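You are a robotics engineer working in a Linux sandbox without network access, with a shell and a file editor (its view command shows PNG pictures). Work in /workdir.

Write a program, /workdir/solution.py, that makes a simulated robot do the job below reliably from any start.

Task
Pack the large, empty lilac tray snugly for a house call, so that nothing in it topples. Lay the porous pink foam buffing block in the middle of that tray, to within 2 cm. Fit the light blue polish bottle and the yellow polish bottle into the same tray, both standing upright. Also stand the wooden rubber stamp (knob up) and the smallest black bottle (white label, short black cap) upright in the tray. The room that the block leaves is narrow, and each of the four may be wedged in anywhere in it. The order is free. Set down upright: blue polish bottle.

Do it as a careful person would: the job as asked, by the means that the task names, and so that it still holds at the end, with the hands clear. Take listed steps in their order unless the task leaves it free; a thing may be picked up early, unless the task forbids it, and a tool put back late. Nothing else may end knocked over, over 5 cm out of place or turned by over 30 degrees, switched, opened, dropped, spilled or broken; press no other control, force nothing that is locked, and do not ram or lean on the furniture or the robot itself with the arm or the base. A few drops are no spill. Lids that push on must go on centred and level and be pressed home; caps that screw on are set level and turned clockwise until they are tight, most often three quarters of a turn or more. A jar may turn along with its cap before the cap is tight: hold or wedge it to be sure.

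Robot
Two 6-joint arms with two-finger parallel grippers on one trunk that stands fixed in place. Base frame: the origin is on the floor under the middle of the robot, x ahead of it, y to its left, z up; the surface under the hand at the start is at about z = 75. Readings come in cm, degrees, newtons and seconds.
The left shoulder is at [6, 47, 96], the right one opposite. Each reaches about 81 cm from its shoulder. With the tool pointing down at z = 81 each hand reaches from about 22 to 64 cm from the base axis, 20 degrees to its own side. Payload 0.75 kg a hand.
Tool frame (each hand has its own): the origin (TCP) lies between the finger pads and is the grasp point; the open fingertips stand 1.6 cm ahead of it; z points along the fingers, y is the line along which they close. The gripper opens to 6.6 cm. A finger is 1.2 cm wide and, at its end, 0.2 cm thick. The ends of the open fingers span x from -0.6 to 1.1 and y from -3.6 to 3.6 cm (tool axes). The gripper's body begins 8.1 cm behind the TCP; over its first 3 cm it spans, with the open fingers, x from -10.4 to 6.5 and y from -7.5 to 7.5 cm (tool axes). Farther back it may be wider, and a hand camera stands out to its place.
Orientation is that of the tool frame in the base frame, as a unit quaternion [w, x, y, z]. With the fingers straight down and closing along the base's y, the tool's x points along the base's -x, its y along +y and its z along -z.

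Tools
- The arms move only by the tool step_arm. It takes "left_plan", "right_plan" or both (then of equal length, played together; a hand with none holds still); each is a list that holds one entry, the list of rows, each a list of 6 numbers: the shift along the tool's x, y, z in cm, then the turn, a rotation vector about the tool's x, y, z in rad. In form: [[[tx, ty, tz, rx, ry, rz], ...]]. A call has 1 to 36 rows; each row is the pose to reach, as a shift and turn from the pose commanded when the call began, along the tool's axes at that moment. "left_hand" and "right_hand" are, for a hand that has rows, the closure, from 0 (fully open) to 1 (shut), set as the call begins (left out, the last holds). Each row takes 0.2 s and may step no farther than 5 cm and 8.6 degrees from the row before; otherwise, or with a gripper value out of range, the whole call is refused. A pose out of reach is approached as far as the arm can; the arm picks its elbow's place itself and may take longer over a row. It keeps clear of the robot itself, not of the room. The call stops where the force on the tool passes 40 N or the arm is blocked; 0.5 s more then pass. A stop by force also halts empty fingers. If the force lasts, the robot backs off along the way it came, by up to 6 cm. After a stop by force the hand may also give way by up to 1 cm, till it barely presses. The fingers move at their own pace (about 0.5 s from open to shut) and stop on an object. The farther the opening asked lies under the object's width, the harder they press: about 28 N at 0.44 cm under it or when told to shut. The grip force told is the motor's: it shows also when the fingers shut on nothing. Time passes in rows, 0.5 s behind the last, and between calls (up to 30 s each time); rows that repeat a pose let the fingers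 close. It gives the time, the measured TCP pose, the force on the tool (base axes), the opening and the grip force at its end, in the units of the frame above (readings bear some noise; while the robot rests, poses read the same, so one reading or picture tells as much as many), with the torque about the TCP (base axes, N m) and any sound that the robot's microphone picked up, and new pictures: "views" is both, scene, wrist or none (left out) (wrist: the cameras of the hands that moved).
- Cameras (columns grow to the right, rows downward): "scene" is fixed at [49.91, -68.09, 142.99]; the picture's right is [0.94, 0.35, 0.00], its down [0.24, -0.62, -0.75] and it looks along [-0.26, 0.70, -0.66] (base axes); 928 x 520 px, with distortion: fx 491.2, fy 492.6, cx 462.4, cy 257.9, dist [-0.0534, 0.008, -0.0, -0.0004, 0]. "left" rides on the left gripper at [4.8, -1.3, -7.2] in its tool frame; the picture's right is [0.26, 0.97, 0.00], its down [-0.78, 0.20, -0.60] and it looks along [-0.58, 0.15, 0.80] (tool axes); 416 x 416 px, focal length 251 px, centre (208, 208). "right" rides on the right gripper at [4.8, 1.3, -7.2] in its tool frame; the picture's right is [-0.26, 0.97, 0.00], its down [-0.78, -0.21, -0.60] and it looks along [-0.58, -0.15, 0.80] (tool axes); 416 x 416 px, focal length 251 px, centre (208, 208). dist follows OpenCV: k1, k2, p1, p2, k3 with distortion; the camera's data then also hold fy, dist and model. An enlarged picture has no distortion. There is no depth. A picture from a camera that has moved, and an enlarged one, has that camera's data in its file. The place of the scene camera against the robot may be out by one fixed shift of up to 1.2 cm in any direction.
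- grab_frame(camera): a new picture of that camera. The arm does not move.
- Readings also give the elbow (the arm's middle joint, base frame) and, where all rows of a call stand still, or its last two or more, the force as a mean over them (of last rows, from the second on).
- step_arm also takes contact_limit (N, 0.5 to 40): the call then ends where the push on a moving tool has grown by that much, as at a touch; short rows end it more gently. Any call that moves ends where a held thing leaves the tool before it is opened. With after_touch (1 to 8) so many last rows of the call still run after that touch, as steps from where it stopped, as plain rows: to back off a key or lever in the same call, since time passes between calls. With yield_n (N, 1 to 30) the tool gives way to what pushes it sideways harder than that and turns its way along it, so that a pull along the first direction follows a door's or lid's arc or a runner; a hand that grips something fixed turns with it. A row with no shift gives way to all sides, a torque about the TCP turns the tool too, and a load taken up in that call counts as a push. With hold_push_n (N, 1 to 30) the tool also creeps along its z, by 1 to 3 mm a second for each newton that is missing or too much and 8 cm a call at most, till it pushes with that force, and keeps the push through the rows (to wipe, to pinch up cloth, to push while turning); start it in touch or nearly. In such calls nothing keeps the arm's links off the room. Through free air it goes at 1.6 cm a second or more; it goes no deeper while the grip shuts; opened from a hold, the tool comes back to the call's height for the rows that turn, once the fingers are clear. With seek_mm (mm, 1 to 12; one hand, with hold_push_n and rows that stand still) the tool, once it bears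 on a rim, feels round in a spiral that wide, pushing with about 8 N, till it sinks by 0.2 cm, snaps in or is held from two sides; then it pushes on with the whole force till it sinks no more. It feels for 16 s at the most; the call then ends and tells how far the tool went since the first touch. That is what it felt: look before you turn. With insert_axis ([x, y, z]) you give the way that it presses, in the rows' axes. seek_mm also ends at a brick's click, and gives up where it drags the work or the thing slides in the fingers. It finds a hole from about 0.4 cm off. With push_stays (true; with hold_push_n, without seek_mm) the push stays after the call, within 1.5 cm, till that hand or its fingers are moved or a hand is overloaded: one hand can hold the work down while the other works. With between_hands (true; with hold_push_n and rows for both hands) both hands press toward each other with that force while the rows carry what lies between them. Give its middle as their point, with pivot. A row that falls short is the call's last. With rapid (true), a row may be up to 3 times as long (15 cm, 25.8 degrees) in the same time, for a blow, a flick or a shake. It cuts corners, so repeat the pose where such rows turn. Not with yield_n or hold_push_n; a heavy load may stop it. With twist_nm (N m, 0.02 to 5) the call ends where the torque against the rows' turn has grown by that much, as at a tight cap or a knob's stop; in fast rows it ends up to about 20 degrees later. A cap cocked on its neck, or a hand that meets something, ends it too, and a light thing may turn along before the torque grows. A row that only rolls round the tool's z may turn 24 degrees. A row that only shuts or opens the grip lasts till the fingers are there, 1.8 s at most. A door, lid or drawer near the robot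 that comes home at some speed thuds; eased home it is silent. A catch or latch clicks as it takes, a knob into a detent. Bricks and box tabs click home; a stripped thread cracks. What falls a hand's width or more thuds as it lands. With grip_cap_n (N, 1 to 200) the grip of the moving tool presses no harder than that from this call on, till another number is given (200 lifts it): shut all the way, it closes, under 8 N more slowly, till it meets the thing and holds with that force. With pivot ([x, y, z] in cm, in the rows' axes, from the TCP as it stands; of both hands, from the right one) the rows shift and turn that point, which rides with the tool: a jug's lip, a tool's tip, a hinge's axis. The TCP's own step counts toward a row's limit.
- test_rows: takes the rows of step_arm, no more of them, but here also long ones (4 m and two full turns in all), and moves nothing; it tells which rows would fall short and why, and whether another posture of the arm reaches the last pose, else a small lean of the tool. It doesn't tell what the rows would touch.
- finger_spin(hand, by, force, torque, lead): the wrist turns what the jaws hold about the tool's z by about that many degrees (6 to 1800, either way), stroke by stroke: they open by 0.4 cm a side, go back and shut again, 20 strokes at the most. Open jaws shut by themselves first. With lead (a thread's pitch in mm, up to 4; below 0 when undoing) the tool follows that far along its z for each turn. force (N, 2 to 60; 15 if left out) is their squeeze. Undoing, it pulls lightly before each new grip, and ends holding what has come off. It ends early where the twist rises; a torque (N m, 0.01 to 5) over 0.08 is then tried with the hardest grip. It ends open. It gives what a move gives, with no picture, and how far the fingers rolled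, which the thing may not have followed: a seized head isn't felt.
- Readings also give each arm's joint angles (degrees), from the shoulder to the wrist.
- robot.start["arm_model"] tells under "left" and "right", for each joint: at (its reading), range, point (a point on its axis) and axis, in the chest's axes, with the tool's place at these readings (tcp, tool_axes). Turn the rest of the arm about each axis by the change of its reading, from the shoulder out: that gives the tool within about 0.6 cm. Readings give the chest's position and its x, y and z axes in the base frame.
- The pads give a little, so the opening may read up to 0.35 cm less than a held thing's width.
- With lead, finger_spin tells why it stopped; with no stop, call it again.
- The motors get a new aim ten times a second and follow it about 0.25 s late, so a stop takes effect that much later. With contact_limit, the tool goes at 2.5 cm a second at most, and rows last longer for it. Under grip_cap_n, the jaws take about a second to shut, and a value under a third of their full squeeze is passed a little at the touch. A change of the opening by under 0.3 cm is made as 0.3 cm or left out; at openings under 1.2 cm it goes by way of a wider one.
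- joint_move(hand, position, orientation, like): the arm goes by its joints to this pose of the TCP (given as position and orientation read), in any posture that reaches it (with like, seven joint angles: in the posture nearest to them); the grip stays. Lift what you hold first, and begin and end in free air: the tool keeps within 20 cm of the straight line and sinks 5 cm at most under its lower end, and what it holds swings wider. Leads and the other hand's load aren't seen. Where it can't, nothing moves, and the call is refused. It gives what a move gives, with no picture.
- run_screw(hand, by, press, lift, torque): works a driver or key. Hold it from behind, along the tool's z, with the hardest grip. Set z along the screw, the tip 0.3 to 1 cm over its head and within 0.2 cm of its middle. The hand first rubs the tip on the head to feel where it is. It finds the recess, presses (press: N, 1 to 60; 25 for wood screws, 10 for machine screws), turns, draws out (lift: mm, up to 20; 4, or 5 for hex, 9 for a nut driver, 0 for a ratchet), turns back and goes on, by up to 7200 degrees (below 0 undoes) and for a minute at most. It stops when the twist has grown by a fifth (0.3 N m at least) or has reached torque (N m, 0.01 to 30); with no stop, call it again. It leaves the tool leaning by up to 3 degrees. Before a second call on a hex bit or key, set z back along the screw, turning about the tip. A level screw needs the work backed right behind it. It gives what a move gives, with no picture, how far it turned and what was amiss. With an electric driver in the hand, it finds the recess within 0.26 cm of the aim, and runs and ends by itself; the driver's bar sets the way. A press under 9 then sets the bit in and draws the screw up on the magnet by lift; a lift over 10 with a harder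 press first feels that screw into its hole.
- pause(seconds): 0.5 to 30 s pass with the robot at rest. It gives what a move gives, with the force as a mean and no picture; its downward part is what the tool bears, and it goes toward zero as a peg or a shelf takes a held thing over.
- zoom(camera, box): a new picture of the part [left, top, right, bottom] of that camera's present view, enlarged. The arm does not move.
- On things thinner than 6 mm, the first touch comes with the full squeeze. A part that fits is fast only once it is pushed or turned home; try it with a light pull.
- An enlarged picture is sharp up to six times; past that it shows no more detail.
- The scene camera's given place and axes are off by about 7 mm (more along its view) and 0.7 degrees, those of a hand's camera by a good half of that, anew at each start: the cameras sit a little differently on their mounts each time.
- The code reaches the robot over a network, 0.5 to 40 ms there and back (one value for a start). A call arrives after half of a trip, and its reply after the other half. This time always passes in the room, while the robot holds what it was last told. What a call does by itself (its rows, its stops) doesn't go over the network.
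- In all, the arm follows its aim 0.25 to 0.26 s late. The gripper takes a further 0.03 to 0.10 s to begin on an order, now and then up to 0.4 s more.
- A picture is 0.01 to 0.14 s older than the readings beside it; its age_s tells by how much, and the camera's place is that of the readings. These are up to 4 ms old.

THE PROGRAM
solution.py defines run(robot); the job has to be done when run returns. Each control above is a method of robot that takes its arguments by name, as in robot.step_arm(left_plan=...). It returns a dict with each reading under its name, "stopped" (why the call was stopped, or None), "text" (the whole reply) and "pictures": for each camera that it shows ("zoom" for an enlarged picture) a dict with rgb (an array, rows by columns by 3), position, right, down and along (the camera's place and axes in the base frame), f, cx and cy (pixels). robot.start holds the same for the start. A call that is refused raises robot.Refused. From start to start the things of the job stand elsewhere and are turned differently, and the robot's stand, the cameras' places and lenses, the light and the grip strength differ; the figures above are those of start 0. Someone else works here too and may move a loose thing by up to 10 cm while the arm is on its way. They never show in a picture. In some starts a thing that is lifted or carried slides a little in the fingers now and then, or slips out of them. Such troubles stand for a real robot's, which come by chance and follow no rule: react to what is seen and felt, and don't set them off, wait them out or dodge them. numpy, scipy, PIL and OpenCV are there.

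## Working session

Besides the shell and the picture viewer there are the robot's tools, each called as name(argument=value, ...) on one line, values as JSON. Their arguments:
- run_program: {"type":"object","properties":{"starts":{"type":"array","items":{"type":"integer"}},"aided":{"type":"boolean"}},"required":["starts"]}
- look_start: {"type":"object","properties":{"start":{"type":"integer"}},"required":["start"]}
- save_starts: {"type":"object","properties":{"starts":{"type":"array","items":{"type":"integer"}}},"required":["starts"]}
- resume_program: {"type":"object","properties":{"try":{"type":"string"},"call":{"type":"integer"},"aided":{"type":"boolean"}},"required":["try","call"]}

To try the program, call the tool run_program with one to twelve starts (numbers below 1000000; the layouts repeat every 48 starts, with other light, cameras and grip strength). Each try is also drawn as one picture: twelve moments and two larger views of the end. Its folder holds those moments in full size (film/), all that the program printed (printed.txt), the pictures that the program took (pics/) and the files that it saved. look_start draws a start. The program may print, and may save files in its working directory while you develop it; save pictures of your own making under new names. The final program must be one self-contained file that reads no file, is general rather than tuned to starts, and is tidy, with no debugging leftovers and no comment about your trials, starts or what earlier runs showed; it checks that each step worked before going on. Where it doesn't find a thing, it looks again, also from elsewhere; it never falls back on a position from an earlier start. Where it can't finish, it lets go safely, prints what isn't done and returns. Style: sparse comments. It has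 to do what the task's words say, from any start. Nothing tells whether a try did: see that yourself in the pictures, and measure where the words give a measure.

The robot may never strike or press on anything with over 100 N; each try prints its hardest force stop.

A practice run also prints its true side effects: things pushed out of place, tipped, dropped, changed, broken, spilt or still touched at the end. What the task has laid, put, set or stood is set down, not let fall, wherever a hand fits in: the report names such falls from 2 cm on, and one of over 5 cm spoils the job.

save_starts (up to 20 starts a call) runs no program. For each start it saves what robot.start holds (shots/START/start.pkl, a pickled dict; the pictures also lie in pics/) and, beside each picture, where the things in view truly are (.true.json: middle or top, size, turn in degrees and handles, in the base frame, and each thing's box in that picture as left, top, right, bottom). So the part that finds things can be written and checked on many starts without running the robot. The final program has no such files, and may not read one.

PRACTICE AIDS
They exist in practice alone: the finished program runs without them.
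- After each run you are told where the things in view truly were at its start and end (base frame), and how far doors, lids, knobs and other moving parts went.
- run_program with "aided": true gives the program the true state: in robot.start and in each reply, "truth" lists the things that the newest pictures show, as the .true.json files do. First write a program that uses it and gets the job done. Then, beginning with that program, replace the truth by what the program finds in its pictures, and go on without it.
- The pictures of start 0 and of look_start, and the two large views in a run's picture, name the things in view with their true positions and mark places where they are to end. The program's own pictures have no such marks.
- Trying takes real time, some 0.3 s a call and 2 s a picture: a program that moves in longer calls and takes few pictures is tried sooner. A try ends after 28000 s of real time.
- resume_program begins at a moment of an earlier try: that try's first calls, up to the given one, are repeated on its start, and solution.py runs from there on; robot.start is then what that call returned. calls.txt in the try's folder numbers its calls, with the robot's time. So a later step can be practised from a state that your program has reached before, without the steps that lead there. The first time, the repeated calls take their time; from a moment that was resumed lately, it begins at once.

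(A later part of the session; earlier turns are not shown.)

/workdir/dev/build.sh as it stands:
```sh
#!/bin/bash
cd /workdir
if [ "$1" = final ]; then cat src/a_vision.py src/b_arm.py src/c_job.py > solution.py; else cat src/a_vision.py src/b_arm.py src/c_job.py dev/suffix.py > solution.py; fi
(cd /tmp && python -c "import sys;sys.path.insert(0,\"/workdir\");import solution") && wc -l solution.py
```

```bash
cd /workdir; cat src/a_vision.py
```

```text
"""Pack the lilac tray: the block in the middle, three bottles and the stamp upright beside it.

Things are found by fitting their outlines to the pictures. Every grip and every set-down is
steered by the hand camera, which sees fingers, load and tray at once. Units: cm and rad.
"""
from contextlib import suppress
from copy import copy

import cv2
import numpy as np
from numpy.linalg import inv, norm
from scipy.optimize import minimize
from scipy.spatial import ConvexHull
from scipy.spatial.transform import Rotation

TABLE = 75.0
WORK_X, WORK_Y = (16, 52), (-50, 44)
FLOOR = 0.4
INNER = np.array([5.2, 4.2])
UP = np.array([0.0, 0.0, 1.0])


class Trouble(Exception):
    """A step did not work out."""


# ---------------------------------------------------------------- poses

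def turn(vector):
    return cv2.Rodrigues(np.asarray(vector, float))[0]


def turn_of(R):
    return Rotation.from_matrix(R).as_rotvec()


def frame(p=(0, 0, 0), R=np.eye(3)):
    T = np.eye(4)
    T[:3, :3], T[:3, 3] = R, p
    return T


def flat(x, y, z, yaw=0.0):
    return frame((x, y, z), turn(UP * yaw))


def apply(T, points):
    return np.asarray(points) @ T[:3, :3].T + T[:3, 3]


def about(pivot, R):
    return frame(pivot - R @ pivot, R)


def raised(T, height):
    return frame(UP * height) @ T


def yaw_of(T):
    return np.arctan2(T[1, 0], T[0, 0])


def lean_of(T):
    return np.arccos(np.clip(T[2, 2], -1, 1))


def wrap(angle, period=2 * np.pi):
    return (angle + period / 2) % period - period / 2


def righting(axis):
    """The shortest turn that points the axis up."""
    normal = np.cross(axis, UP)
    return turn(normal / (norm(normal) + 1e-12) * np.arctan2(norm(normal), axis[2]))


# ---------------------------------------------------------------- shapes

def lathe(profile):
    a = np.arange(32) * np.pi / 16
    return np.concatenate([np.c_[r * np.cos(a), r * np.sin(a), np.full(32, z)] for r, z in profile])


def slab(hx, hy, corner, levels):
    return np.array([[sx * (hx - corner + (corner - inset) * np.cos(a)),
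                      sy * (hy - corner + (corner - inset) * np.sin(a)), z]
                     for inset, z in levels for sx in (1, -1) for sy in (1, -1)
                     for a in np.linspace(0, np.pi / 2, 4)])


def box(xs, ys, zs):
    return np.array([[x, y, z] for x in xs for y in ys for z in zs], float)


class Shape:
    """Convex parts. `seen` tells how much each outline point counts as an edge.

    `light` weighs brightness against hue in an edge; None means that the edges are where pink ends.
    """

    def __init__(self, parts, seen=None, light=1.0):
        self.parts, self.seen, self.light = parts, seen, light
        self.points = np.concatenate(parts)
        self.planes = [np.unique(ConvexHull(p).equations.round(3), axis=0) for p in parts]

    def solids(self, T, margin=0.0):
        back = inv(T)
        return [planes @ back - [0, 0, 0, margin] for planes in self.planes]


def mirrored(parts, width):
    return [(np.array(p, float) + [0, width / 2, 0]) * [1, side, 1] for p in parts for side in (1, -1)]


def finger_tips(width):
    tip = np.r_[box((.75, -.24), (.01, .19), (1.6,)),
                [[1.4, .49, -3.5], [-2.02, .49, -3.5], [1.78, 2.42, -3.5], [-1.5, 2.42, -3.5]]]
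    return Shape(mirrored([tip], width), seen=lambda X: X[:, 2] > -2)


def fingers(width):
    blade = np.r_[box((.75, -.25), (0, .2), (1.6,)),
                  [[1.8, .7, -6.5], [-3.1, .7, -6.5], [2.4, 3.8, -6.5], [-2.2, 3.8, -6.5]]]
    return Shape(mirrored([blade, box((-2, 2.4), (.6, 7), (-3.5, -8))], width))


def block_face(width=2.52):
    """The block's pink top; it narrows in a grip."""
    return Shape([box((-4.5, 4.5), (-.44 * width, .44 * width), (2.49, 2.5))],
                 seen=lambda X: np.where(abs(X[:, 0]) > 4.49, 3, 1), light=None)


PALM = [box((-10.4, 6.5), (-7.5, 7.5), (-8.1, -11)), box((3, 7.6), (-3.6, 3.6), (-5.8, -10.5))]
DECK = Shape([box((-40, 18), (-62, 62), (78, 84))])
TRAY = Shape([slab(5.5, 4.5, .6, [(.13, 0), (0, .4), (0, 1.76), (.04, 1.8)])], light=.3)
WALLS = Shape([box((5.2 * s, 5.5 * s), (-4.5, 4.5), (0, 1.8)) for s in (1, -1)]
              + [box((-5.5, 5.5), (4.2 * s, 4.5 * s), (0, 1.8)) for s in (1, -1)])
BLOCK = Shape([slab(4.5, 1.26, .1, [(.05, 0), (0, .1), (0, 2.35), (.1, 2.44)]), slab(4.48, 1.15, .05, [(0, 2.48), (0, 2.5)])],
              seen=lambda X: (abs(X[:, 2] - 2.35) > .12) * np.where(abs(X[:, 0]) > 4.35, 3, 1), light=.5)
POLISH = Shape([lathe([(1.17, 0), (1.48, .25), (1.5, 2.6), (1.4, 3.1), (1.13, 3.5), (.85, 3.75)]),
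                lathe([(.9, 3.84), (.77, 7.1), (.72, 7.2)])])
PRIMER = Shape([lathe([(.82, 0), (1, .2), (.98, 3.3), (.93, 3.7), (.6, 3.95)]),
                lathe([(.81, 4.05), (.7, 6.7), (.65, 6.8)])], seen=lambda X: abs(X[:, 2] - 4) > .1)
STAMP = Shape([slab(1.14, 1.14, .2, [(.1, .36), (0, .48), (0, 1.47), (.1, 1.59)]),
               lathe([(.7, 1.59), (.54, 3.2)]),
               lathe([(.54, 3.2), (1, 4.6), (1.18, 5.2), (1.16, 5.7), (1.07, 6.1), (.78, 6.4), (.24, 6.6)])],
              seen=lambda X: abs(X[:, 2] - 3.2) > .05)


class Thing:
    """Footprint: a rectangle of these half sizes, grown by the radius. The origin is the middle of the foot.

    Colour: log red/green, log blue/green and log green of one part, each less the table's, and their spreads.
    """

    def __init__(self, name, shape, colour, spread, part=0, half=(0, 0), radius=0.0, period=None,
                 grip=0.0, width=0.0, force=0.0):
        self.name, self.shape, self.part = name, shape, part
        self.colour, self.spread = np.float32(colour), np.float32(spread)
        self.half, self.radius, self.period = np.array(half, float), radius, period
        self.grip, self.width, self.force = grip, width, force
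        self.closeup = block_face() if shape is BLOCK else shape
        self.good = .7 if shape is STAMP else .85 if shape in (BLOCK, TRAY) else .78
        self.height = shape.points[:, 2].max()
        self.pose, self.attempts, self.missed_at = None, 0, []

    @property
    def toppled(self):
        return lean_of(self.pose) > .3


def make_things():
    polish = dict(radius=1.5, grip=5.9, width=1.8, force=18)
    return (Thing("tray", TRAY, (-.1, .38, .05), (.07, .12, .6), half=(5.5, 4.5), period=np.pi),
            Thing("buffing block", BLOCK, (.16, .37, .05), (.09, .12, .45), half=(4.5, 1.25), period=np.pi,
                  part=1, grip=2.4, width=2.5, force=7),
            Thing("blue bottle", POLISH, (-.39, .43, .05), (.14, .16, .45), **polish),
            Thing("yellow bottle", POLISH, (-.09, -.34, .2), (.09, .14, .45), **polish),
            Thing("stamp", STAMP, (-.02, -.06, .05), (.07, .1, .45), part=2, half=(1.18, 1.18), period=np.pi / 2,
                  grip=5.2, width=2.3, force=15),
            Thing("black bottle", PRIMER, (-.08, .13, -1.3), (.15, .18, .35), part=1, radius=1.0,
                  grip=5.9, width=1.6, force=18))


# ---------------------------------------------------------------- pictures

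def camera_pose(picture):
    axes = np.array([picture["right"], picture["down"], picture["along"]], float).T
    return frame(picture["position"], Rotation.from_matrix(axes).as_matrix())


class View:
    """A pinhole picture with the camera's pose."""

    def __init__(self, picture, pose=None):
        self.rgb, self.f = np.ascontiguousarray(picture["rgb"]), picture["f"]
        self.centre = np.array([picture["cx"], picture["cy"]]) - .5
        self.size = np.array(self.rgb.shape[1::-1])
        self.pose = camera_pose(picture) if pose is None else pose
        if "dist" in picture:
            K = np.array([[self.f, 0, self.centre[0]], [0, self.f, self.centre[1]], [0, 0, 1]])
            lens = K.copy()
            lens[1, 1] = picture.get("fy", self.f)
            self.rgb = cv2.undistort(self.rgb, lens, np.array(picture["dist"], float), None, K)
        self.soft = cv2.GaussianBlur(self.rgb.astype(np.float32), (0, 0), .7)
        self.lab = cv2.cvtColor(self.soft / 255, cv2.COLOR_RGB2Lab)
        self._slopes, self._tint = {}, None

    def channels(self, light):
        if light is None:
            return self.lab[..., 1:2] / (self.lab[..., :1] + 20) * np.float32([50, 0, 0])
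        return self.lab * np.float32([light, 1, 1])

    def depth(self, points):
        return np.maximum((points - self.pose[:3, 3]) @ self.pose[:3, 2], .3)

    def pixels(self, points):
        across = (points - self.pose[:3, 3]) @ self.pose[:3, :2]
        return across / self.depth(points)[..., None] * self.f + self.centre

    def contains(self, uv):
        return ((uv > 3) & (uv < self.size - 4)).all(-1)

    def on_level(self, uv, z):
        ray = self.pose[:3, :3] @ np.r_[(uv - self.centre) / self.f, 1]
        return self.pose[:3, 3] + ray * (z - self.pose[2, 3]) / min(ray[2], -.05)

    def slopes(self, light):
        """Edge strength across each of eight directions, from 0 to 1."""
        if light not in self._slopes:
            lab = cv2.GaussianBlur(self.channels(light), (0, 0), 1.0)
            gx, gy = cv2.Sobel(lab, -1, 1, 0) / 8, cv2.Sobel(lab, -1, 0, 1) / 8
            g = np.array([norm(gx * np.cos(a) + gy * np.sin(a), axis=2) for a in np.arange(8) * np.pi / 8], np.float32)
            self._slopes[light] = g / (g + 1.5)
        return self._slopes[light]

    def tint(self):
        """Colours measured against the table's, which takes out the light and the camera's cast."""
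        if self._tint is None:
            r, g, b = np.log(self.soft + 8).transpose(2, 0, 1)
            tint = np.dstack([r - g, b - g, g])
            uv = self.pixels(grid(WORK_X, WORK_Y, .7, TABLE))
            seen = lookup(tint, uv[self.contains(uv)])
            wood = seen[(seen[:, 0] > .08) & (seen[:, 1] < -.08)]
            self._tint = tint - np.median(wood if len(wood) > 20 else tint.reshape(-1, 3), 0)
        return self._tint

    def likeness(self, colour, spread):
        return np.exp(-.5 * (((self.tint() - colour) / spread) ** 2).sum(2) / 1.5)


def grid(xs, ys, step, z):
    return np.array([[x, y, z] for x in np.arange(xs[0], xs[1] + .01, step) for y in np.arange(ys[0], ys[1] + .01, step)])


def lookup(image, uv):
    uv = np.clip(uv.round().astype(int), 0, np.array(image.shape[1::-1]) - 1)
    return image[uv[..., 1], uv[..., 0]]


def hidden(points, eye, solids):
    """Which points have one of the convex solids between them and the eye."""
    out = np.zeros(len(points), bool)
    for planes in solids:
        start, rate = points @ planes[:, :3].T + planes[:, 3], (eye - points) @ planes[:, :3].T
        t = -start / np.where(abs(rate) < 1e-9, 1e-9, rate)
        out |= np.where(rate <= -1e-9, t, 0).max(1, initial=0) < np.where(rate > -1e-9, t, 1).min(1, initial=1)
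    return out


def outline(view, shape, T, solids=(), gap=3.0):
    """The visible outline: points in the shape's frame, outward picture normals, and their parts."""
    own, found = shape.solids(T, .02), []
    for k, part in enumerate(shape.parts):
        world = apply(T, part)
        uv, z = view.pixels(world), view.depth(world)
        i = cv2.convexHull(uv.astype(np.float32), returnPoints=False)[:, 0]
        j = np.roll(i, -1)
        edge = uv[j] - uv[i]
        length = norm(edge, axis=1) + 1e-9
        ends = np.r_[0, np.cumsum(length)]
        along = np.arange(gap / 2, min(ends[-1], 5000), gap)
        m = np.searchsorted(ends, along) - 1
        a = (along - ends[m]) / length[m]
        a = a * z[i[m]] / (a * z[i[m]] + (1 - a) * z[j[m]])
        X = part[i[m]] + a[:, None] * (part[j[m]] - part[i[m]])
        rows = np.c_[X, edge[m, ::-1] / length[m, None] * [1, -1], np.full(len(m), k)]
        rows = rows.repeat(view.contains(view.pixels(apply(T, X))) * (shape.seen(X) if shape.seen else 1), axis=0)
        found.append(rows[~hidden(apply(T, rows[:, :3]), view.pose[:3, 3], [*own[:k], *own[k + 1:], *solids])])
    rows = np.concatenate(found)
    return rows[:, :3], rows[:, 3:5], rows[:, 5]


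def edges(view, uv, normals, reach, light):
    """Offset and strength of the likeliest edge along each normal."""
    t = np.arange(-reach - 1.5, reach + 1.6, .5)
    lines = uv[:, None] + t[None, :, None] * normals[:, None]
    side, image = normals[:, None, ::-1] * [1, -1], view.channels(light)
    profile = sum(cv2.remap(image, (lines + k * side).astype(np.float32), None, cv2.INTER_LINEAR,
                            borderMode=cv2.BORDER_REPLICATE) for k in (-1, 0, 1)) / 3
    fall, t = profile[:, :-4] - profile[:, 4:], t[2:-2]
    g = np.maximum(fall[..., 0] - .7, 0) if light is None else norm(fall, axis=2)
    peak = (g[:, 1:-1] >= g[:, :-2]) & (g[:, 1:-1] > g[:, 2:])
    k = (peak * np.sqrt(g[:, 1:-1]) * np.exp(-.5 * (t[1:-1] / reach) ** 2)).argmax(1) + 1
    a, b, c = (g[np.arange(len(k)), k + d] for d in (-1, 0, 1))
    return t[k] + .25 * (a - c) / np.minimum(a - 2 * b + c, -1e-6) * peak.any(1), b * peak.any(1)


def refine(view, shape, T, guess, sigma, pivot, solids=(), reaches=(6, 5, 4, 3, 2, 2)):
    """Pull the outline onto the edges. Sigma: how far the guess may shift, and turn about the pivot.

    Gives the pose and the share of the outline that lies on an edge.
    """
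    weight, anchor = np.asarray(sigma, float) ** -2, apply(inv(guess), pivot)
    for reach in reaches:
        X, normals, _ = outline(view, shape, T, solids)
        if len(X) < 10:
            return T, 0.0
        P, centre = apply(T, X), apply(T, anchor)
        uv = view.pixels(P)
        offset, strength = edges(view, uv, normals, reach, shape.light)
        pull = (normals @ view.pose[:3, :2].T * view.f
                - ((uv - view.centre) * normals).sum(1)[:, None] * view.pose[:3, 2]) / view.depth(P)[:, None]
        J = np.c_[pull, np.cross(P - centre, pull)]
        moved, step = np.r_[centre - pivot, turn_of(T[:3, :3] @ guess[:3, :3].T)], np.zeros(6)
        for _ in range(4):
            w = strength / (strength + 4) / (1 + ((offset - J @ step) / (.3 * reach)) ** 2) ** 2
            step = np.linalg.solve(J.T @ (J * w[:, None]) + np.diag(weight), J.T @ (w * offset) - moved * weight)
        T = frame(step[:3]) @ about(centre, turn(step[3:])) @ T
    match = np.exp(-.5 * ((offset - J @ step) / .8) ** 2) * np.clip((strength - 1) / 3, 0, 1)
    return T, float(match.mean())


def edge_scores(view, uv, normals, light, radius):
    """How well the outline lies on edges, for each shift in the picture within the radius."""
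    steps = np.arange(-radius, radius + 1, max(1.5, radius / 25))
    shifts = np.stack(np.meshgrid(steps, steps), -1).reshape(-1, 1, 2)
    bins = (np.arctan2(normals[:, 1], normals[:, 0]) / np.pi * 8).round().astype(int) % 8
    at = np.clip((uv + shifts).round().astype(int), 0, view.size - 1)
    return shifts, (view.slopes(light)[bins, at[..., 1], at[..., 0]] * view.contains(at)).mean(1)


def fit(view, shape, guess, sigma, solids=(), pivot=None, tries=10, enough=.85):
    """Refine from several beginnings around the guess; gives the best pose and its match."""
    sigma, pivot = np.asarray(sigma, float), guess[:3, 3] if pivot is None else pivot
    rng, best, best_score = np.random.default_rng(0), (guess, 0.0), -np.inf
    full = len(outline(view, shape, guess, solids)[0])
    for k in range(tries if full >= 10 else 0):
        d = rng.normal(size=6) * sigma * [.5, .5, 1, .7, .7, 1] * (k > 1)
        T = frame(d[:3]) @ about(pivot, turn(d[3:])) @ guess
        X, normals, _ = outline(view, shape, T, solids, gap=5)
        if k and len(X) > 5:
            P = apply(T, X)
            scale = view.depth(P).mean() / view.f
            shifts, scores = edge_scores(view, view.pixels(P), normals, shape.light, 2.5 * sigma[0] / scale)
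            T = frame(view.pose[:3, :2] @ shifts[scores.argmax(), 0] * scale) @ T
        T, match = refine(view, shape, T, guess, sigma, pivot, solids,
                          (14, 10, 7, 5, 4, 3, 2, 2) if k % 3 == 2 or shape.light is None else (6, 5, 4, 3, 2, 2))
        moved = np.r_[apply(T @ inv(guess), pivot) - pivot, turn_of(T[:3, :3] @ guess[:3, :3].T)] / sigma
        score = match * min(1, len(outline(view, shape, T, solids)[0]) / (.7 * full)) - .003 * moved @ moved
        if score > best_score:
            best, best_score = (T, match), score
        if best_score > enough:
            break
    return best


def colour_points(view, thing, T, solids=()):
    """Picture points just inside and just outside the thing's coloured part."""
    X, normals, part = outline(view, thing.shape, T, solids, gap=4)
    uv, normals = view.pixels(apply(T, X[part == thing.part])), normals[part == thing.part]
    depth = .45 * view.f / view.depth(T[:3, 3])
    return uv - depth * normals, uv + depth * normals


def colour_match(view, thing, T, solids=()):
    """How much the outline has the thing's colour inside and, unless that is the table's too, not outside."""
    like = view.likeness(thing.colour, thing.spread)
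    inside, outside = (lookup(like, uv).sum() / max(1, len(uv)) for uv in colour_points(view, thing, T, solids))
    return float(max(0, inside - outside * (thing.shape is not STAMP)))


def attitudes(thing, lying):
    """Ways the thing can rest on a level surface at the origin."""
    if lying:
        rest = frame(UP * max(thing.radius, thing.half[0]), turn([0, np.pi / 2, 0])) @ frame(-UP * thing.height / 2)
        return [flat(0, 0, 0, a) @ rest for a in np.arange(24) * np.pi / 12]
    count = 1 if thing.period is None else 4 if thing.period < 2 else 18
    return [flat(0, 0, 0, k * (thing.period or 0) / count) for k in range(count)]


def detect(view, thing, places, lying=False, solids=(), unlikely=(), slack=.01, tile=5.0):
    """Search the tiles around the places for the thing; gives its pose and a score."""
    def credit(T):
        return .6 ** sum(norm(T[:2, 3] - p[:2]) < 2.2 for p in unlikely)

    like = view.likeness(thing.colour, thing.spread)
    wooden = thing.shape is STAMP
    proposals = []
    for place in places:
        middle = place + UP * (1 if lying else thing.height / 2)
        centre, scale = view.pixels(middle), view.f / view.depth(middle)
        near = lookup(like, centre + grid((-5, 5), (-5, 5), .5, 0)[:, :2] * scale)
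        if not view.contains(centre) or (near > .5).sum() < 3:
            continue
        found = []
        for attitude in attitudes(thing, lying):
            T = frame(place) @ attitude
            X, normals, _ = outline(view, thing.shape, T, gap=max(2, scale / 2.5))
            inside, outside = colour_points(view, thing, T)
            if len(X) < 10 or len(inside) < 4:
                continue
            shifts, scores = edge_scores(view, view.pixels(apply(T, X)), normals, thing.shape.light, .65 * tile * scale)
            scores += .5 * lookup(like, inside[::2] + shifts).mean(1)
            if not wooden:
                scores -= .5 * lookup(like, outside[::2] + shifts).mean(1)
            shift = view.on_level(centre + shifts[scores.argmax(), 0], middle[2]) - middle
            found.append((scores.max() * credit(frame(shift) @ T) ** .5, frame(shift) @ T))
        proposals += sorted(found, key=lambda f: -f[0])[:2]
    best = (None, 0.0)
    for _, T in sorted(proposals, key=lambda p: -p[0])[:10]:
        T, match = refine(view, thing.shape, T, T, [1, 1, 20 * slack, slack, slack, .3], T[:3, 3], solids,
                          (4, 3, 3, 2, 2))
        shown = len(outline(view, thing.shape, T, solids)[0]) / max(1, len(outline(view, thing.shape, T)[0]))
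        score = match * credit(T) * min(1, shown / .6) * min(1, colour_match(view, thing, T, solids) / .3)
        if score > best[1]:
            best = (T, score)
    return best
```

```bash
cd /workdir; dev/build.sh; ls runs | tail -10; cat dev/sum.py; cat dev/show.py
```

```text
1408 solution.py
013_start8
013_start9
014_start10
014_start13
014_start14
014_start15
014_start16
014_start17
014_start18
014_start30
import pickle,sys,glob,re,numpy as np
np.set_printoptions(precision=2,suppress=True,linewidth=220)
M={}
for d in sorted(glob.glob('runs/'+sys.argv[1]+'*')):
    L=pickle.load(open(d+'/log.pkl','rb'));t=open(d+'/trace.txt').read()
    best={}
    for l in L:
        if l['kind']=='fit' and l['by']!='detect':k=(l['by'],l['name'],l['call']);best[k]=max(best.get(k,0),l['match'])
    for k,m in best.items():M.setdefault(k[:2],[]).append(m)
    low=[f"{k[1][:3]}{'' if k[0]=='sight' else k[0][6]}@{k[2]}:{m:.2f}" for k,m in best.items() if m<.6]
    room=min(map(float,re.findall(r'room (-?[\d.]+)',t)),default=9)
    F=max(np.linalg.norm(l['r'][s+'_contact_force']) for l in L if l['kind']=='step' for s in('left','right'))
    T=[l['truth'] for l in L if l['kind']=='view' and 'tray' in l['truth']]
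    mv=np.linalg.norm(np.subtract(T[-1]['tray']['centre'][:2],T[0]['tray']['centre'][:2])) if T else -1
    print(d[5:],f'room {room} F {F:.0f} traymove {mv:.1f}',' '.join(low[:10]))
if len(sys.argv)>2:
    for k,v in sorted(M.items()):print(k,len(v),np.percentile(v,[0,5,25,50]))
import pickle,sys,cv2,numpy as np
sys.path.insert(0,'dev');from mont import mont
L=pickle.load(open('runs/'+sys.argv[1]+'/log.pkl','rb'));a,b=int(sys.argv[2]),int(sys.argv[3]);size=int(sys.argv[4]) if len(sys.argv)>4 else 416
ims=[];lab=[]
for l in L:
    if l['kind']=='view' and a<=l['call']<=b:
        im=cv2.imdecode(l['png'],1)[...,::-1].copy();t=str(l['call'])
        for f in L:
            if f['kind']=='fit' and f['call']==l['call']:
                for u in f['uv']:cv2.circle(im,(int(u[0]*8),int(u[1]*8)),5,(0,255,0) if f['match']>.5 else (255,0,0),-1,cv2.LINE_AA,3)
                t+=f" {f['name'][:3]}{f['match']:.2f}"
        ims.append(im);lab.append(t)
ims,lab=ims[:12],lab[:12]
mont(ims,cols=min(len(ims),1260//size),size=size,labels=lab)
```

run_program(starts=[18,19,20,21,22,23], aided=true)

```text
start 18: the program ran to its end; ended at 349 s after 263 calls; force stops 0; side effects: none; picture: runs/015_start18/film.png
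truly, at the start (base frame, cm): buffing block middle [39.7, -9.8, 76.2], turned 0.0 degrees; swab tray top [45.5, 3.9, 75.4], turned 86.0 degrees; primer bottle middle [37.0, 27.0, 77.4], turned -90.0 degrees; rubber stamp middle [31.3, -27.9, 78.3], turned 92.0 degrees; sky polish bottle middle [45.0, 18.0, 77.4], turned -90.0 degrees; lemon polish bottle middle [45.0, -18.0, 77.4], turned -90.0 degrees; lemon brush cap middle [45.0, -18.0, 78.9], turned -90.0 degrees; primer brush cap middle [37.0, 27.0, 78.7], turned -90.0 degrees; sky brush cap middle [45.0, 18.0, 78.9], turned -90.0 degrees; practice nail middle [55.5, -21.5, 78.6], turned 0.0 degrees; swab tray middle [45.5, 3.9, 75.9], turned 86.0 degrees; practice nail middle [56.1, -26.7, 78.6], turned 0.0 degrees; gold nail stand middle [55.5, -21.5, 76.8], turned 0.0 degrees; practice nail middle [55.5, -31.9, 78.6], turned 0.0 degrees; silver nail stand middle [56.1, -26.7, 76.8], turned 0.0 degrees; pink nail stand middle [55.5, -31.9, 76.8], turned 0.0 degrees
truly, at the end (base frame, cm): buffing block middle [46.5, 3.6, 76.6], turned -83.0 degrees; swab tray top [45.6, 3.8, 75.4], turned 86.0 degrees; primer bottle middle [48.7, 7.4, 77.8], turned -110.0 degrees; rubber stamp middle [43.0, 7.5, 78.7], turned 86.0 degrees; sky polish bottle middle [43.4, 4.2, 77.8], turned -96.0 degrees; lemon polish bottle middle [43.6, 0.9, 77.8], turned -62.0 degrees; practice nail middle [56.1, -37.1, 78.6], turned 0.0 degrees; practice nail middle [55.5, -31.9, 78.6], turned 0.0 degrees; practice nail middle [56.1, -26.7, 78.6], turned 0.0 degrees; black nail stand middle [56.1, -37.1, 76.8], turned 0.0 degrees; pink nail stand middle [55.5, -31.9, 76.8], turned 0.0 degrees; practice nail middle [55.5, -21.5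, 78.6], turned 0.0 degrees; emery board middle [53.8, -54.5, 75.2], turned -88.0 degrees; silver nail stand middle [56.1, -26.7, 76.8], turned 0.0 degrees; gel curing lamp middle [62.5, 43.0, 80.0], turned -90.0 degrees; gold nail stand middle [55.5, -21.5, 76.8], turned 0.0 degrees
truly, parts that move: ninety second button slides from 0 (shut) to 2 (open) mm: -0 at the start, -0 to -0 on the way, -0 at the end
Trying again: the left arm was stopped: stopped in row 7 (left hand): the held thing left the tool; the commanded pose is now the measured one
All five things are in the tray.
[263] END real 479s

start 19: the program ran to its end; ended at 366 s after 267 calls; force stops 0; side effects: none; picture: runs/015_start19/film.png
truly, at the start (base frame, cm): buffing block middle [34.1, -18.9, 76.2], turned 0.0 degrees; swab tray top [32.7, 13.8, 75.4], turned -7.0 degrees; primer bottle middle [37.0, 32.0, 77.4], turned -90.0 degrees; rubber stamp middle [45.1, -24.1, 78.3], turned -146.0 degrees; sky polish bottle middle [45.0, 23.0, 77.4], turned -90.0 degrees; lemon polish bottle middle [45.0, -13.0, 77.4], turned -90.0 degrees; lemon brush cap middle [45.0, -13.0, 78.9], turned -90.0 degrees; sky brush cap middle [45.0, 23.0, 78.9], turned -90.0 degrees; swab tray middle [32.7, 13.8, 75.9], turned -7.0 degrees; primer brush cap middle [37.0, 32.0, 78.7], turned -90.0 degrees; practice nail middle [55.5, -16.5, 78.6], turned 0.0 degrees; gold nail stand middle [55.5, -16.5, 76.8], turned 0.0 degrees; practice nail middle [56.1, -21.7, 78.6], turned 0.0 degrees; silver nail stand middle [56.1, -21.7, 76.8], turned 0.0 degrees; practice nail middle [55.5, -26.9, 78.6], turned 0.0 degrees; pink nail stand middle [55.5, -26.9, 76.8], turned 0.0 degrees
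truly, at the end (base frame, cm): buffing block middle [32.8, 12.5, 76.6], turned 161.0 degrees; swab tray top [32.8, 13.6, 75.4], turned -7.0 degrees; primer bottle middle [28.7, 11.2, 77.8], turned -106.0 degrees; rubber stamp middle [29.5, 16.6, 78.7], turned -6.0 degrees; sky polish bottle middle [32.8, 16.0, 77.8], turned -112.0 degrees; lemon polish bottle middle [36.3, 14.6, 77.8], turned -71.0 degrees; sky brush cap middle [32.8, 16.0, 79.3], turned -112.0 degrees; lemon brush cap middle [36.3, 14.6, 79.3], turned -71.0 degrees; ninety second button middle [57.0, 44.0, 85.0], slid to -0.0 (shut 0.0, open 0.2); sixty second button middle [57.0, 48.0, 85.0], slid to -0.0 (shut 0.0, open 0.2); primer brush cap middle [28.7, 11.2, 79.1], turned -106.0 degrees; thirty second button middle [57.0, 52.0, 85.0], slid to -0.0 (shut 0.0, open 0.2); swab tray middle [32.8, 13.6, 75.9], turned -7.0 degrees; practice nail middle [56.1, -32.1, 78.6], turned 0.0 degrees; practice nail middle [55.5, -26.9, 78.6], turned 0.0 degrees; emery board middle [53.8, -49.5, 75.2], turned -88.0 degrees
truly, parts that move: ninety second button slides from 0 (shut) to 2 (open) mm: -0 at the start, -0 to -0 on the way, -0 at the end; sixty second button slides from 0 (shut) to 2 (open) mm: -0 at the start, -0 to -0 on the way, -0 at the end; thirty second button slides from 0 (shut) to 2 (open) mm: -0 at the start, -0 to -0 on the way, -0 at the end; rhinestone box lid turns from 0 (shut) to 115 (open) degrees: -0 at the start, -0 to -0 on the way, -0 at the end
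All five things are in the tray.
[267] END real 527s

start 20: the program ran to its end; ended at 280 s after 203 calls; force stops 0; side effects: none; picture: runs/015_start20/film.png
truly, at the start (base frame, cm): buffing block middle [31.8, -7.6, 76.2], turned 0.0 degrees; swab tray top [26.1, 5.6, 75.4], turned -134.0 degrees; primer bottle middle [32.0, 27.0, 77.4], turned -90.0 degrees; rubber stamp middle [38.9, -30.4, 78.3], turned -40.0 degrees; sky polish bottle middle [40.0, 18.0, 77.4], turned -90.0 degrees; lemon polish bottle middle [40.0, -18.0, 77.4], turned -90.0 degrees; primer brush cap middle [32.0, 27.0, 78.7], turned -90.0 degrees; sky brush cap middle [40.0, 18.0, 78.9], turned -90.0 degrees; lemon brush cap middle [40.0, -18.0, 78.9], turned -90.0 degrees; swab tray middle [26.1, 5.6, 75.9], turned -134.0 degrees; ninety second button middle [52.0, 39.0, 85.0], slid to -0.0 (shut 0.0, open 0.2); practice nail middle [50.5, -21.5, 78.6], turned 0.0 degrees; sixty second button middle [52.0, 43.0, 85.0], slid to -0.0 (shut 0.0, open 0.2); gold nail stand middle [50.5, -21.5, 76.8], turned 0.0 degrees; practice nail middle [51.1, -26.7, 78.6], turned 0.0 degrees; silver nail stand middle [51.1, -26.7, 76.8], turned 0.0 degrees
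truly, at the end (base frame, cm): buffing block middle [25.5, 6.0, 76.6], turned 34.0 degrees; swab tray top [26.2, 5.5, 75.4], turned -134.0 degrees; primer bottle middle [26.7, 10.0, 77.8], turned -98.0 degrees; rubber stamp middle [30.6, 5.9, 78.7], turned -45.0 degrees; sky polish bottle middle [28.0, 3.9, 77.8], turned -126.0 degrees; lemon polish bottle middle [25.3, 2.0, 77.8], turned -113.0 degrees; ninety second button middle [52.0, 39.0, 85.0], slid to -0.0 (shut 0.0, open 0.2); sixty second button middle [52.0, 43.0, 85.0], slid to -0.0 (shut 0.0, open 0.2); thirty second button middle [52.0, 47.0, 85.0], slid to -0.0 (shut 0.0, open 0.2); practice nail middle [51.1, -37.1, 78.6], turned 0.0 degrees; practice nail middle [50.5, -31.9, 78.6], turned 0.0 degrees; black nail stand middle [51.1, -37.1, 76.8], turned 0.0 degrees; practice nail middle [51.1, -26.7, 78.6], turned 0.0 degrees; pink nail stand middle [50.5, -31.9, 76.8], turned 0.0 degrees; primer brush cap middle [26.7, 10.0, 79.1], turned -98.0 degrees; gel curing lamp middle [57.5, 43.0, 80.0], turned -90.0 degrees
truly, parts that move: ninety second button slides from 0 (shut) to 2 (open) mm: -0 at the start, -0 to -0 on the way, -0 at the end; sixty second button slides from 0 (shut) to 2 (open) mm: -0 at the start, -0 to -0 on the way, -0 at the end; thirty second button slides from 0 (shut) to 2 (open) mm: -0 at the start, -0 to -0 on the way, -0 at the end; rhinestone box lid turns from 0 (shut) to 115 (open) degrees: -0 at the start, -0 to -0 on the way, -0 at the end
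All five things are in the tray.
[203] END real 388s

start 21: the program ran to its end; ended at 301 s after 220 calls; force stops 0; side effects: none; picture: runs/015_start21/film.png
truly, at the start (base frame, cm): buffing block middle [31.8, -9.7, 76.2], turned 0.0 degrees; swab tray top [36.3, 5.0, 75.4], turned 47.0 degrees; primer bottle middle [32.0, 27.0, 77.4], turned -90.0 degrees; rubber stamp middle [34.1, -37.7, 78.3], turned -34.0 degrees; sky polish bottle middle [40.0, 18.0, 77.4], turned -90.0 degrees; lemon polish bottle middle [40.0, -18.0, 77.4], turned -90.0 degrees; lemon brush cap middle [40.0, -18.0, 78.9], turned -90.0 degrees; sky brush cap middle [40.0, 18.0, 78.9], turned -90.0 degrees; primer brush cap middle [32.0, 27.0, 78.7], turned -90.0 degrees; swab tray middle [36.3, 5.0, 75.9], turned 47.0 degrees; practice nail middle [50.5, -21.5, 78.6], turned 0.0 degrees; practice nail middle [51.1, -26.7, 78.6], turned 0.0 degrees; gold nail stand middle [50.5, -21.5, 76.8], turned 0.0 degrees; silver nail stand middle [51.1, -26.7, 76.8], turned 0.0 degrees; practice nail middle [50.5, -31.9, 78.6], turned 0.0 degrees; pink nail stand middle [50.5, -31.9, 76.8], turned 0.0 degrees
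truly, at the end (base frame, cm): buffing block middle [37.2, 3.9, 76.6], turned 58.0 degrees; swab tray top [36.4, 4.8, 75.4], turned 47.0 degrees; primer bottle middle [41.3, 5.7, 77.8], turned -92.0 degrees; rubber stamp middle [37.0, 9.3, 78.7], turned -42.0 degrees; sky polish bottle middle [35.2, 6.4, 77.8], turned -108.0 degrees; lemon polish bottle middle [33.1, 4.0, 77.8], turned -74.0 degrees; ninety second button middle [52.0, 39.0, 85.0], slid to -0.0 (shut 0.0, open 0.2); practice nail middle [51.1, -37.1, 78.6], turned 0.0 degrees; practice nail middle [50.5, -31.9, 78.6], turned 0.0 degrees; black nail stand middle [51.1, -37.1, 76.8], turned 0.0 degrees; practice nail middle [51.1, -26.7, 78.6], turned 0.0 degrees; pink nail stand middle [50.5, -31.9, 76.8], turned 0.0 degrees; gel curing lamp middle [57.5, 43.0, 80.0], turned -90.0 degrees; emery board middle [48.8, -54.5, 75.2], turned -88.0 degrees; practice nail middle [50.5, -21.5, 78.6], turned 0.0 degrees; silver nail stand middle [51.1, -26.7, 76.8], turned 0.0 degrees
truly, parts that move: ninety second button slides from 0 (shut) to 2 (open) mm: -0 at the start, -0 to -0 on the way, -0 at the end; sixty second button slides from 0 (shut) to 2 (open) mm: -0 at the start, -0 to -0 on the way, -0 at the end; thirty second button slides from 0 (shut) to 2 (open) mm: -0 at the start, -0 to -0 on the way, -0 at the end; rhinestone box lid turns from 0 (shut) to 115 (open) degrees: -0 at the start, -0 to -0 on the way, -0 at the end
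All five things are in the tray.
[220] END real 433s

start 22: the program ran to its end; ended at 267 s after 182 calls; force stops 0; side effects: none; picture: runs/015_start22/film.png
truly, at the start (base frame, cm): buffing block middle [29.1, -12.7, 76.2], turned 0.0 degrees; swab tray top [36.8, -2.8, 75.4], turned 43.0 degrees; primer bottle middle [32.0, 22.0, 77.4], turned -90.0 degrees; rubber stamp middle [22.2, -28.3, 78.3], turned 14.0 degrees; sky polish bottle middle [40.0, 13.0, 77.4], turned -90.0 degrees; lemon polish bottle middle [40.0, -23.0, 77.4], turned -90.0 degrees; lemon brush cap middle [40.0, -23.0, 78.9], turned -90.0 degrees; sky brush cap middle [40.0, 13.0, 78.9], turned -90.0 degrees; practice nail middle [50.5, -26.5, 78.6], turned 0.0 degrees; practice nail middle [51.1, -31.7, 78.6], turned 0.0 degrees; primer brush cap middle [32.0, 22.0, 78.7], turned -90.0 degrees; gold nail stand middle [50.5, -26.5, 76.8], turned 0.0 degrees; practice nail middle [50.5, -36.9, 78.6], turned 0.0 degrees; silver nail stand middle [51.1, -31.7, 76.8], turned 0.0 degrees; pink nail stand middle [50.5, -36.9, 76.8], turned 0.0 degrees; practice nail middle [51.1, -42.1, 78.6], turned 0.0 degrees
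truly, at the end (base frame, cm): buffing block middle [36.3, -2.0, 76.6], turned 55.0 degrees; swab tray top [36.9, -2.7, 75.4], turned 43.0 degrees; primer bottle middle [32.2, -3.3, 77.8], turned -93.0 degrees; rubber stamp middle [36.3, -7.1, 78.7], turned -136.0 degrees; sky polish bottle middle [38.4, -4.8, 77.8], turned -90.0 degrees; lemon polish bottle middle [40.7, -1.8, 77.8], turned -80.0 degrees; practice nail middle [50.5, -36.9, 78.6], turned 0.0 degrees; practice nail middle [51.1, -42.1, 78.6], turned 0.0 degrees; practice nail middle [51.1, -31.7, 78.6], turned 0.0 degrees; pink nail stand middle [50.5, -36.9, 76.8], turned 0.0 degrees; practice nail middle [50.5, -26.5, 78.6], turned 0.0 degrees; black nail stand middle [51.1, -42.1, 76.8], turned 0.0 degrees; silver nail stand middle [51.1, -31.7, 76.8], turned 0.0 degrees; gel curing lamp middle [57.5, 38.0, 80.0], turned -90.0 degrees; gold nail stand middle [50.5, -26.5, 76.8], turned 0.0 degrees; emery board middle [48.8, -59.5, 75.2], turned -88.0 degrees
truly, parts that move: sixty second button slides from 0 (shut) to 2 (open) mm: -0 at the start, -0 to -0 on the way, -0 at the end; ninety second button slides from 0 (shut) to 2 (open) mm: -0 at the start, -0 to -0 on the way, -0 at the end; thirty second button slides from 0 (shut) to 2 (open) mm: -0 at the start, -0 to -0 on the way, -0 at the end
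All five things are in the tray.
[182] END real 384s

start 23: the program ran to its end; ended at 278 s after 202 calls; force stops 0; side effects: none; picture: runs/015_start23/film.png
truly, at the start (base frame, cm): buffing block middle [36.0, -3.0, 76.2], turned 0.0 degrees; swab tray top [40.5, 7.7, 75.4], turned 59.0 degrees; primer bottle middle [32.0, 32.0, 77.4], turned -90.0 degrees; rubber stamp middle [38.3, -19.0, 78.3], turned 81.0 degrees; sky polish bottle middle [40.0, 23.0, 77.4], turned -90.0 degrees; lemon polish bottle middle [40.0, -13.0, 77.4], turned -90.0 degrees; sky brush cap middle [40.0, 23.0, 78.9], turned -90.0 degrees; primer brush cap middle [32.0, 32.0, 78.7], turned -90.0 degrees; ninety second button middle [52.0, 44.0, 85.0], slid to -0.0 (shut 0.0, open 0.2); lemon brush cap middle [40.0, -13.0, 78.9], turned -90.0 degrees; swab tray middle [40.5, 7.7, 75.9], turned 59.0 degrees; sixty second button middle [52.0, 48.0, 85.0], slid to -0.0 (shut 0.0, open 0.2); thirty second button middle [52.0, 52.0, 85.0], slid to -0.0 (shut 0.0, open 0.2); quilted arm rest middle [60.8, 8.4, 77.2]; gel curing lamp middle [57.5, 48.0, 80.0], turned -90.0 degrees; practice nail middle [50.5, -16.5, 78.6], turned 0.0 degrees
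truly, at the end (base frame, cm): buffing block middle [41.5, 6.7, 76.6], turned -110.0 degrees; swab tray top [40.8, 7.4, 75.4], turned 59.0 degrees; primer bottle middle [45.3, 9.0, 77.8], turned -112.0 degrees; rubber stamp middle [40.3, 11.7, 78.7], turned 58.0 degrees; sky polish bottle middle [39.0, 8.7, 77.8], turned -127.0 degrees; lemon polish bottle middle [37.6, 5.7, 77.8], turned -71.0 degrees; ninety second button middle [52.0, 44.0, 85.0], slid to -0.0 (shut 0.0, open 0.2); sixty second button middle [52.0, 48.0, 85.0], slid to -0.0 (shut 0.0, open 0.2); thirty second button middle [52.0, 52.0, 85.0], slid to -0.0 (shut 0.0, open 0.2); practice nail middle [51.1, -32.1, 78.6], turned 0.0 degrees; practice nail middle [50.5, -26.9, 78.6], turned 0.0 degrees; emery board middle [48.8, -49.5, 75.2], turned -88.0 degrees; black nail stand middle [51.1, -32.1, 76.8], turned 0.0 degrees; pink nail stand middle [50.5, -26.9, 76.8], turned 0.0 degrees; gel curing lamp middle [57.5, 48.0, 80.0], turned -90.0 degrees; practice nail middle [51.1, -21.7, 78.6], turned 0.0 degrees
truly, parts that move: ninety second button slides from 0 (shut) to 2 (open) mm: -0 at the start, -0 to -0 on the way, -0 at the end; sixty second button slides from 0 (shut) to 2 (open) mm: -0 at the start, -0 to -0 on the way, -0 at the end; thirty second button slides from 0 (shut) to 2 (open) mm: -0 at the start, -0 to -0 on the way, -0 at the end
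All five things are in the tray.
[202] END real 406s
```

```bash
cd /workdir; python dev/sum.py 015; grep -nE "PLAN|TROUBLE|detect|DONE" runs/015_start18/trace.txt | cut -c1-260; grep -E "PLAN|TROUBLE" runs/015_start19/trace.txt | cut -c1-200
```

```text
015_start18 room 0.32 F 27 traymove 0.1 
015_start19 room 0.27 F 24 traymove 0.2 stal@212:0.57
015_start20 room 0.23 F 24 traymove 0.1 
015_start21 room 0.21 F 23 traymove 0.2 bufp@158:0.00
015_start22 room 0.3 F 22 traymove 0.1 stap@145:0.59
015_start23 room 0.29 F 22 traymove 0.4 blup@151:0.57 bufp@180:0.59 bufp@182:0.53
1:[  0     0s]    detect tray  0.82 [45.08  2.04 75.  ]
2:[  0     0s]    detect buffing block  0.77 [ 39.06 -11.85  74.98]
3:[  0     0s]    detect blue bottle  0.79 [44.91 16.5  75.04]
4:[  0     0s]    detect yellow bottle  0.79 [ 44.5  -20.34  75.05]
5:[  0     0s]    detect stamp  0.65 [ 30.31 -30.6   74.99]
6:[  0     0s]    detect black bottle  0.86 [36.83 25.82 74.99]
15:[ 13    25s] PLAN buffing block right at [ 39.19 -10.49  75.  ] tilt 0 reach/roll [49.51 -0.87] spot [34. -5. 75.] there [50.68  0.61]
28:[ 26    48s] PLAN buffing block right at [40.1  -9.93 84.36] tilt 2 reach/roll None spot [34. -5. 75.] there [50.12 -1.7 ]
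42:[ 40    66s] DONE skew [array([ 0.5,  1.1, -0. ]), array([3.2, 0.2, 0. ])] shift [-0.21 -0.09] real 87s
44:[ 40    66s] PLAN buffing block left at [34.44 -4.75 75.  ] tilt 22 reach/roll [52.18  0.37] spot None there [53.93 -0.69]
56:[ 53    88s] PLAN buffing block left at [33.55 -4.8  84.2 ] tilt 22 reach/roll None spot None there [53.79 -0.69]
106:[ 82   118s] DONE skew [array([0.8, 1.3, 0. ]), array([3.2, 0.2, 0. ])] shift [-0.18 -0.09] real 157s
109:[ 82   118s] PLAN blue bottle left at [45.05 17.86 75.  ] tilt 22 reach/roll [41.63 -0.14] spot None there [49.52 -0.03]
118:[ 93   133s] TROUBLE the left arm was stopped: stopped in row 7 (left hand): the held thing left the tool; the commanded pose is now the measured one {'buf': ([46.5, 3.6, 76.6], 0), 'bla': ([37.0, 27.0, 77.4], 0), 'sta': ([31.3, -27.9, 78.3], 0), 'blu': ([
124:[ 98   140s] PLAN blue bottle left at [45.11 17.63 75.  ] tilt 22 reach/roll [41.81 -0.14] spot None there [49.65 -0.03]
135:[110   156s] PLAN blue bottle left at [45.04 17.68 84.22] tilt 22 reach/roll None spot None there [49.69 -0.02]
170:[129   176s] DONE skew [array([0.6, 1.3, 0. ]), array([3.2, 0.2, 0. ])] shift [-0.29 -0.09] real 234s
174:[129   176s] PLAN yellow bottle right at [ 45.56 -18.32  75.  ] tilt 32 reach/roll [38.6  -0.14] spot None there [49.87  0.04]
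186:[142   197s] PLAN yellow bottle right at [ 45.01 -17.99  84.59] tilt 32 reach/roll None spot None there [49.99  0.05]
225:[161   218s] DONE skew [array([0.6, 1.3, 0. ]), array([2.2, 0.3, 0. ])] shift [-0.29  0.18] real 298s
230:[161   218s] PLAN stamp right at [ 30.44 -29.24  75.  ] tilt 22 reach/roll [23.13  0.08] spot [35.5  1.  75. ] there [49.15  0.03]
244:[173   241s] PLAN stamp right at [ 31.46 -27.59  84.94] tilt 21 reach/roll None spot [35.5  1.  75. ] there [49.27  0.02]
258:[187   261s] DONE skew [array([0.6, 1.3, 0. ]), array([ 1.9,  1.5, -0. ])] shift [-0.29  0.24] real 357s
263:[187   261s] PLAN stamp left at [35.36  0.9  75.  ] tilt 12 reach/roll [50.83 -0.05] spot None there [50.66 -0.3 ]
275:[200   281s] PLAN stamp left at [34.97  0.34 84.27] tilt 11 reach/roll None spot None there [50.64 -0.3 ]
323:[223   303s] DONE skew [array([0.5, 0.8, 0. ]), array([ 1.9,  1.5, -0. ])] shift [-0.27  0.24] real 413s
329:[223   303s] PLAN black bottle left at [36.96 27.18 75.  ] tilt 22 reach/roll [29.66  0.03] spot None there [51.36  0.15]
340:[235   319s] PLAN black bottle left at [37.06 26.48 84.54] tilt 20 reach/roll None spot None there [52.09 -0.16]
394:[260   342s] DONE skew [array([0.2, 1. , 0. ]), array([ 1.9,  1.5, -0. ])] shift [-0.29  0.24] real 474s
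[ 13    25s] PLAN buffing block right at [ 34.38 -19.3   75.  ] tilt 12 reach/roll [36.96 -0.85] spot [34.  -0.5 75. ] there [51.03  0.61]
[ 26    48s] PLAN buffing block right at [ 34.33 -18.91  84.66] tilt 12 reach/roll None spot [34.  -0.5 75. ] there [51.32  0.62]
[ 38    65s] PLAN buffing block left at [33.96 -0.47 75.  ] tilt 12 reach/roll [51.67 -0.54] spot None there [39.89  0.59]
[ 51    89s] PLAN buffing block left at [33.94 -0.1  84.2 ] tilt 12 reach/roll None spot None there [40.09  0.58]
[ 70   111s] PLAN blue bottle left at [45.26 23.46 75.  ] tilt 0 reach/roll [46.25 -0.03] spot None there [41.46 -0.1 ]
[ 82   126s] PLAN blue bottle left at [45.04 23.18 84.51] tilt 1 reach/roll None spot None there [40.92 -0.11]
[115   155s] PLAN yellow bottle right at [ 45.42 -13.37  75.  ] tilt 22 reach/roll [44.71  0.1 ] spot [32.5  2.5 75. ] there [49.   -0.04]
[128   176s] PLAN yellow bottle right at [ 45.23 -13.19  84.46] tilt 22 reach/roll None spot [32.5  2.5 75. ] there [49.06 -0.04]
[140   191s] PLAN yellow bottle left at [32.31  2.75 75.  ] tilt 12 reach/roll [47.74 -0.01] spot None there [41.07  0.8 ]
[153   211s] PLAN yellow bottle left at [32.52  3.48 84.2 ] tilt 12 reach/roll None spot None there [40.6  -0.17]
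[172   230s] PLAN stamp right at [ 45.6  -24.67  75.  ] tilt 22 reach/roll [38.85 -0.43] spot [32.5  2.5 75. ] there [49.17  0.26]
[185   252s] PLAN stamp right at [ 45.61 -24.4   84.79] tilt 21 reach/roll None spot [32.5  2.5 75. ] there [49.65  0.31]
[197   272s] PLAN stamp left at [32.37  2.5  75.  ] tilt 12 reach/roll [48.45 -0.54] spot None there [35.51  0.92]
[210   296s] PLAN stamp left at [32.51  2.85 84.35] tilt 12 reach/roll None spot None there [35.68  0.93]
[231   322s] PLAN black bottle left at [36.98 32.62 75.  ] tilt 0 reach/roll [34.71 -0.11] spot None there [42.56  0.31]
[243   338s] PLAN black bottle left at [36.93 32.33 82.67] tilt 3 reach/roll None spot None there [44.05  0.29]
```

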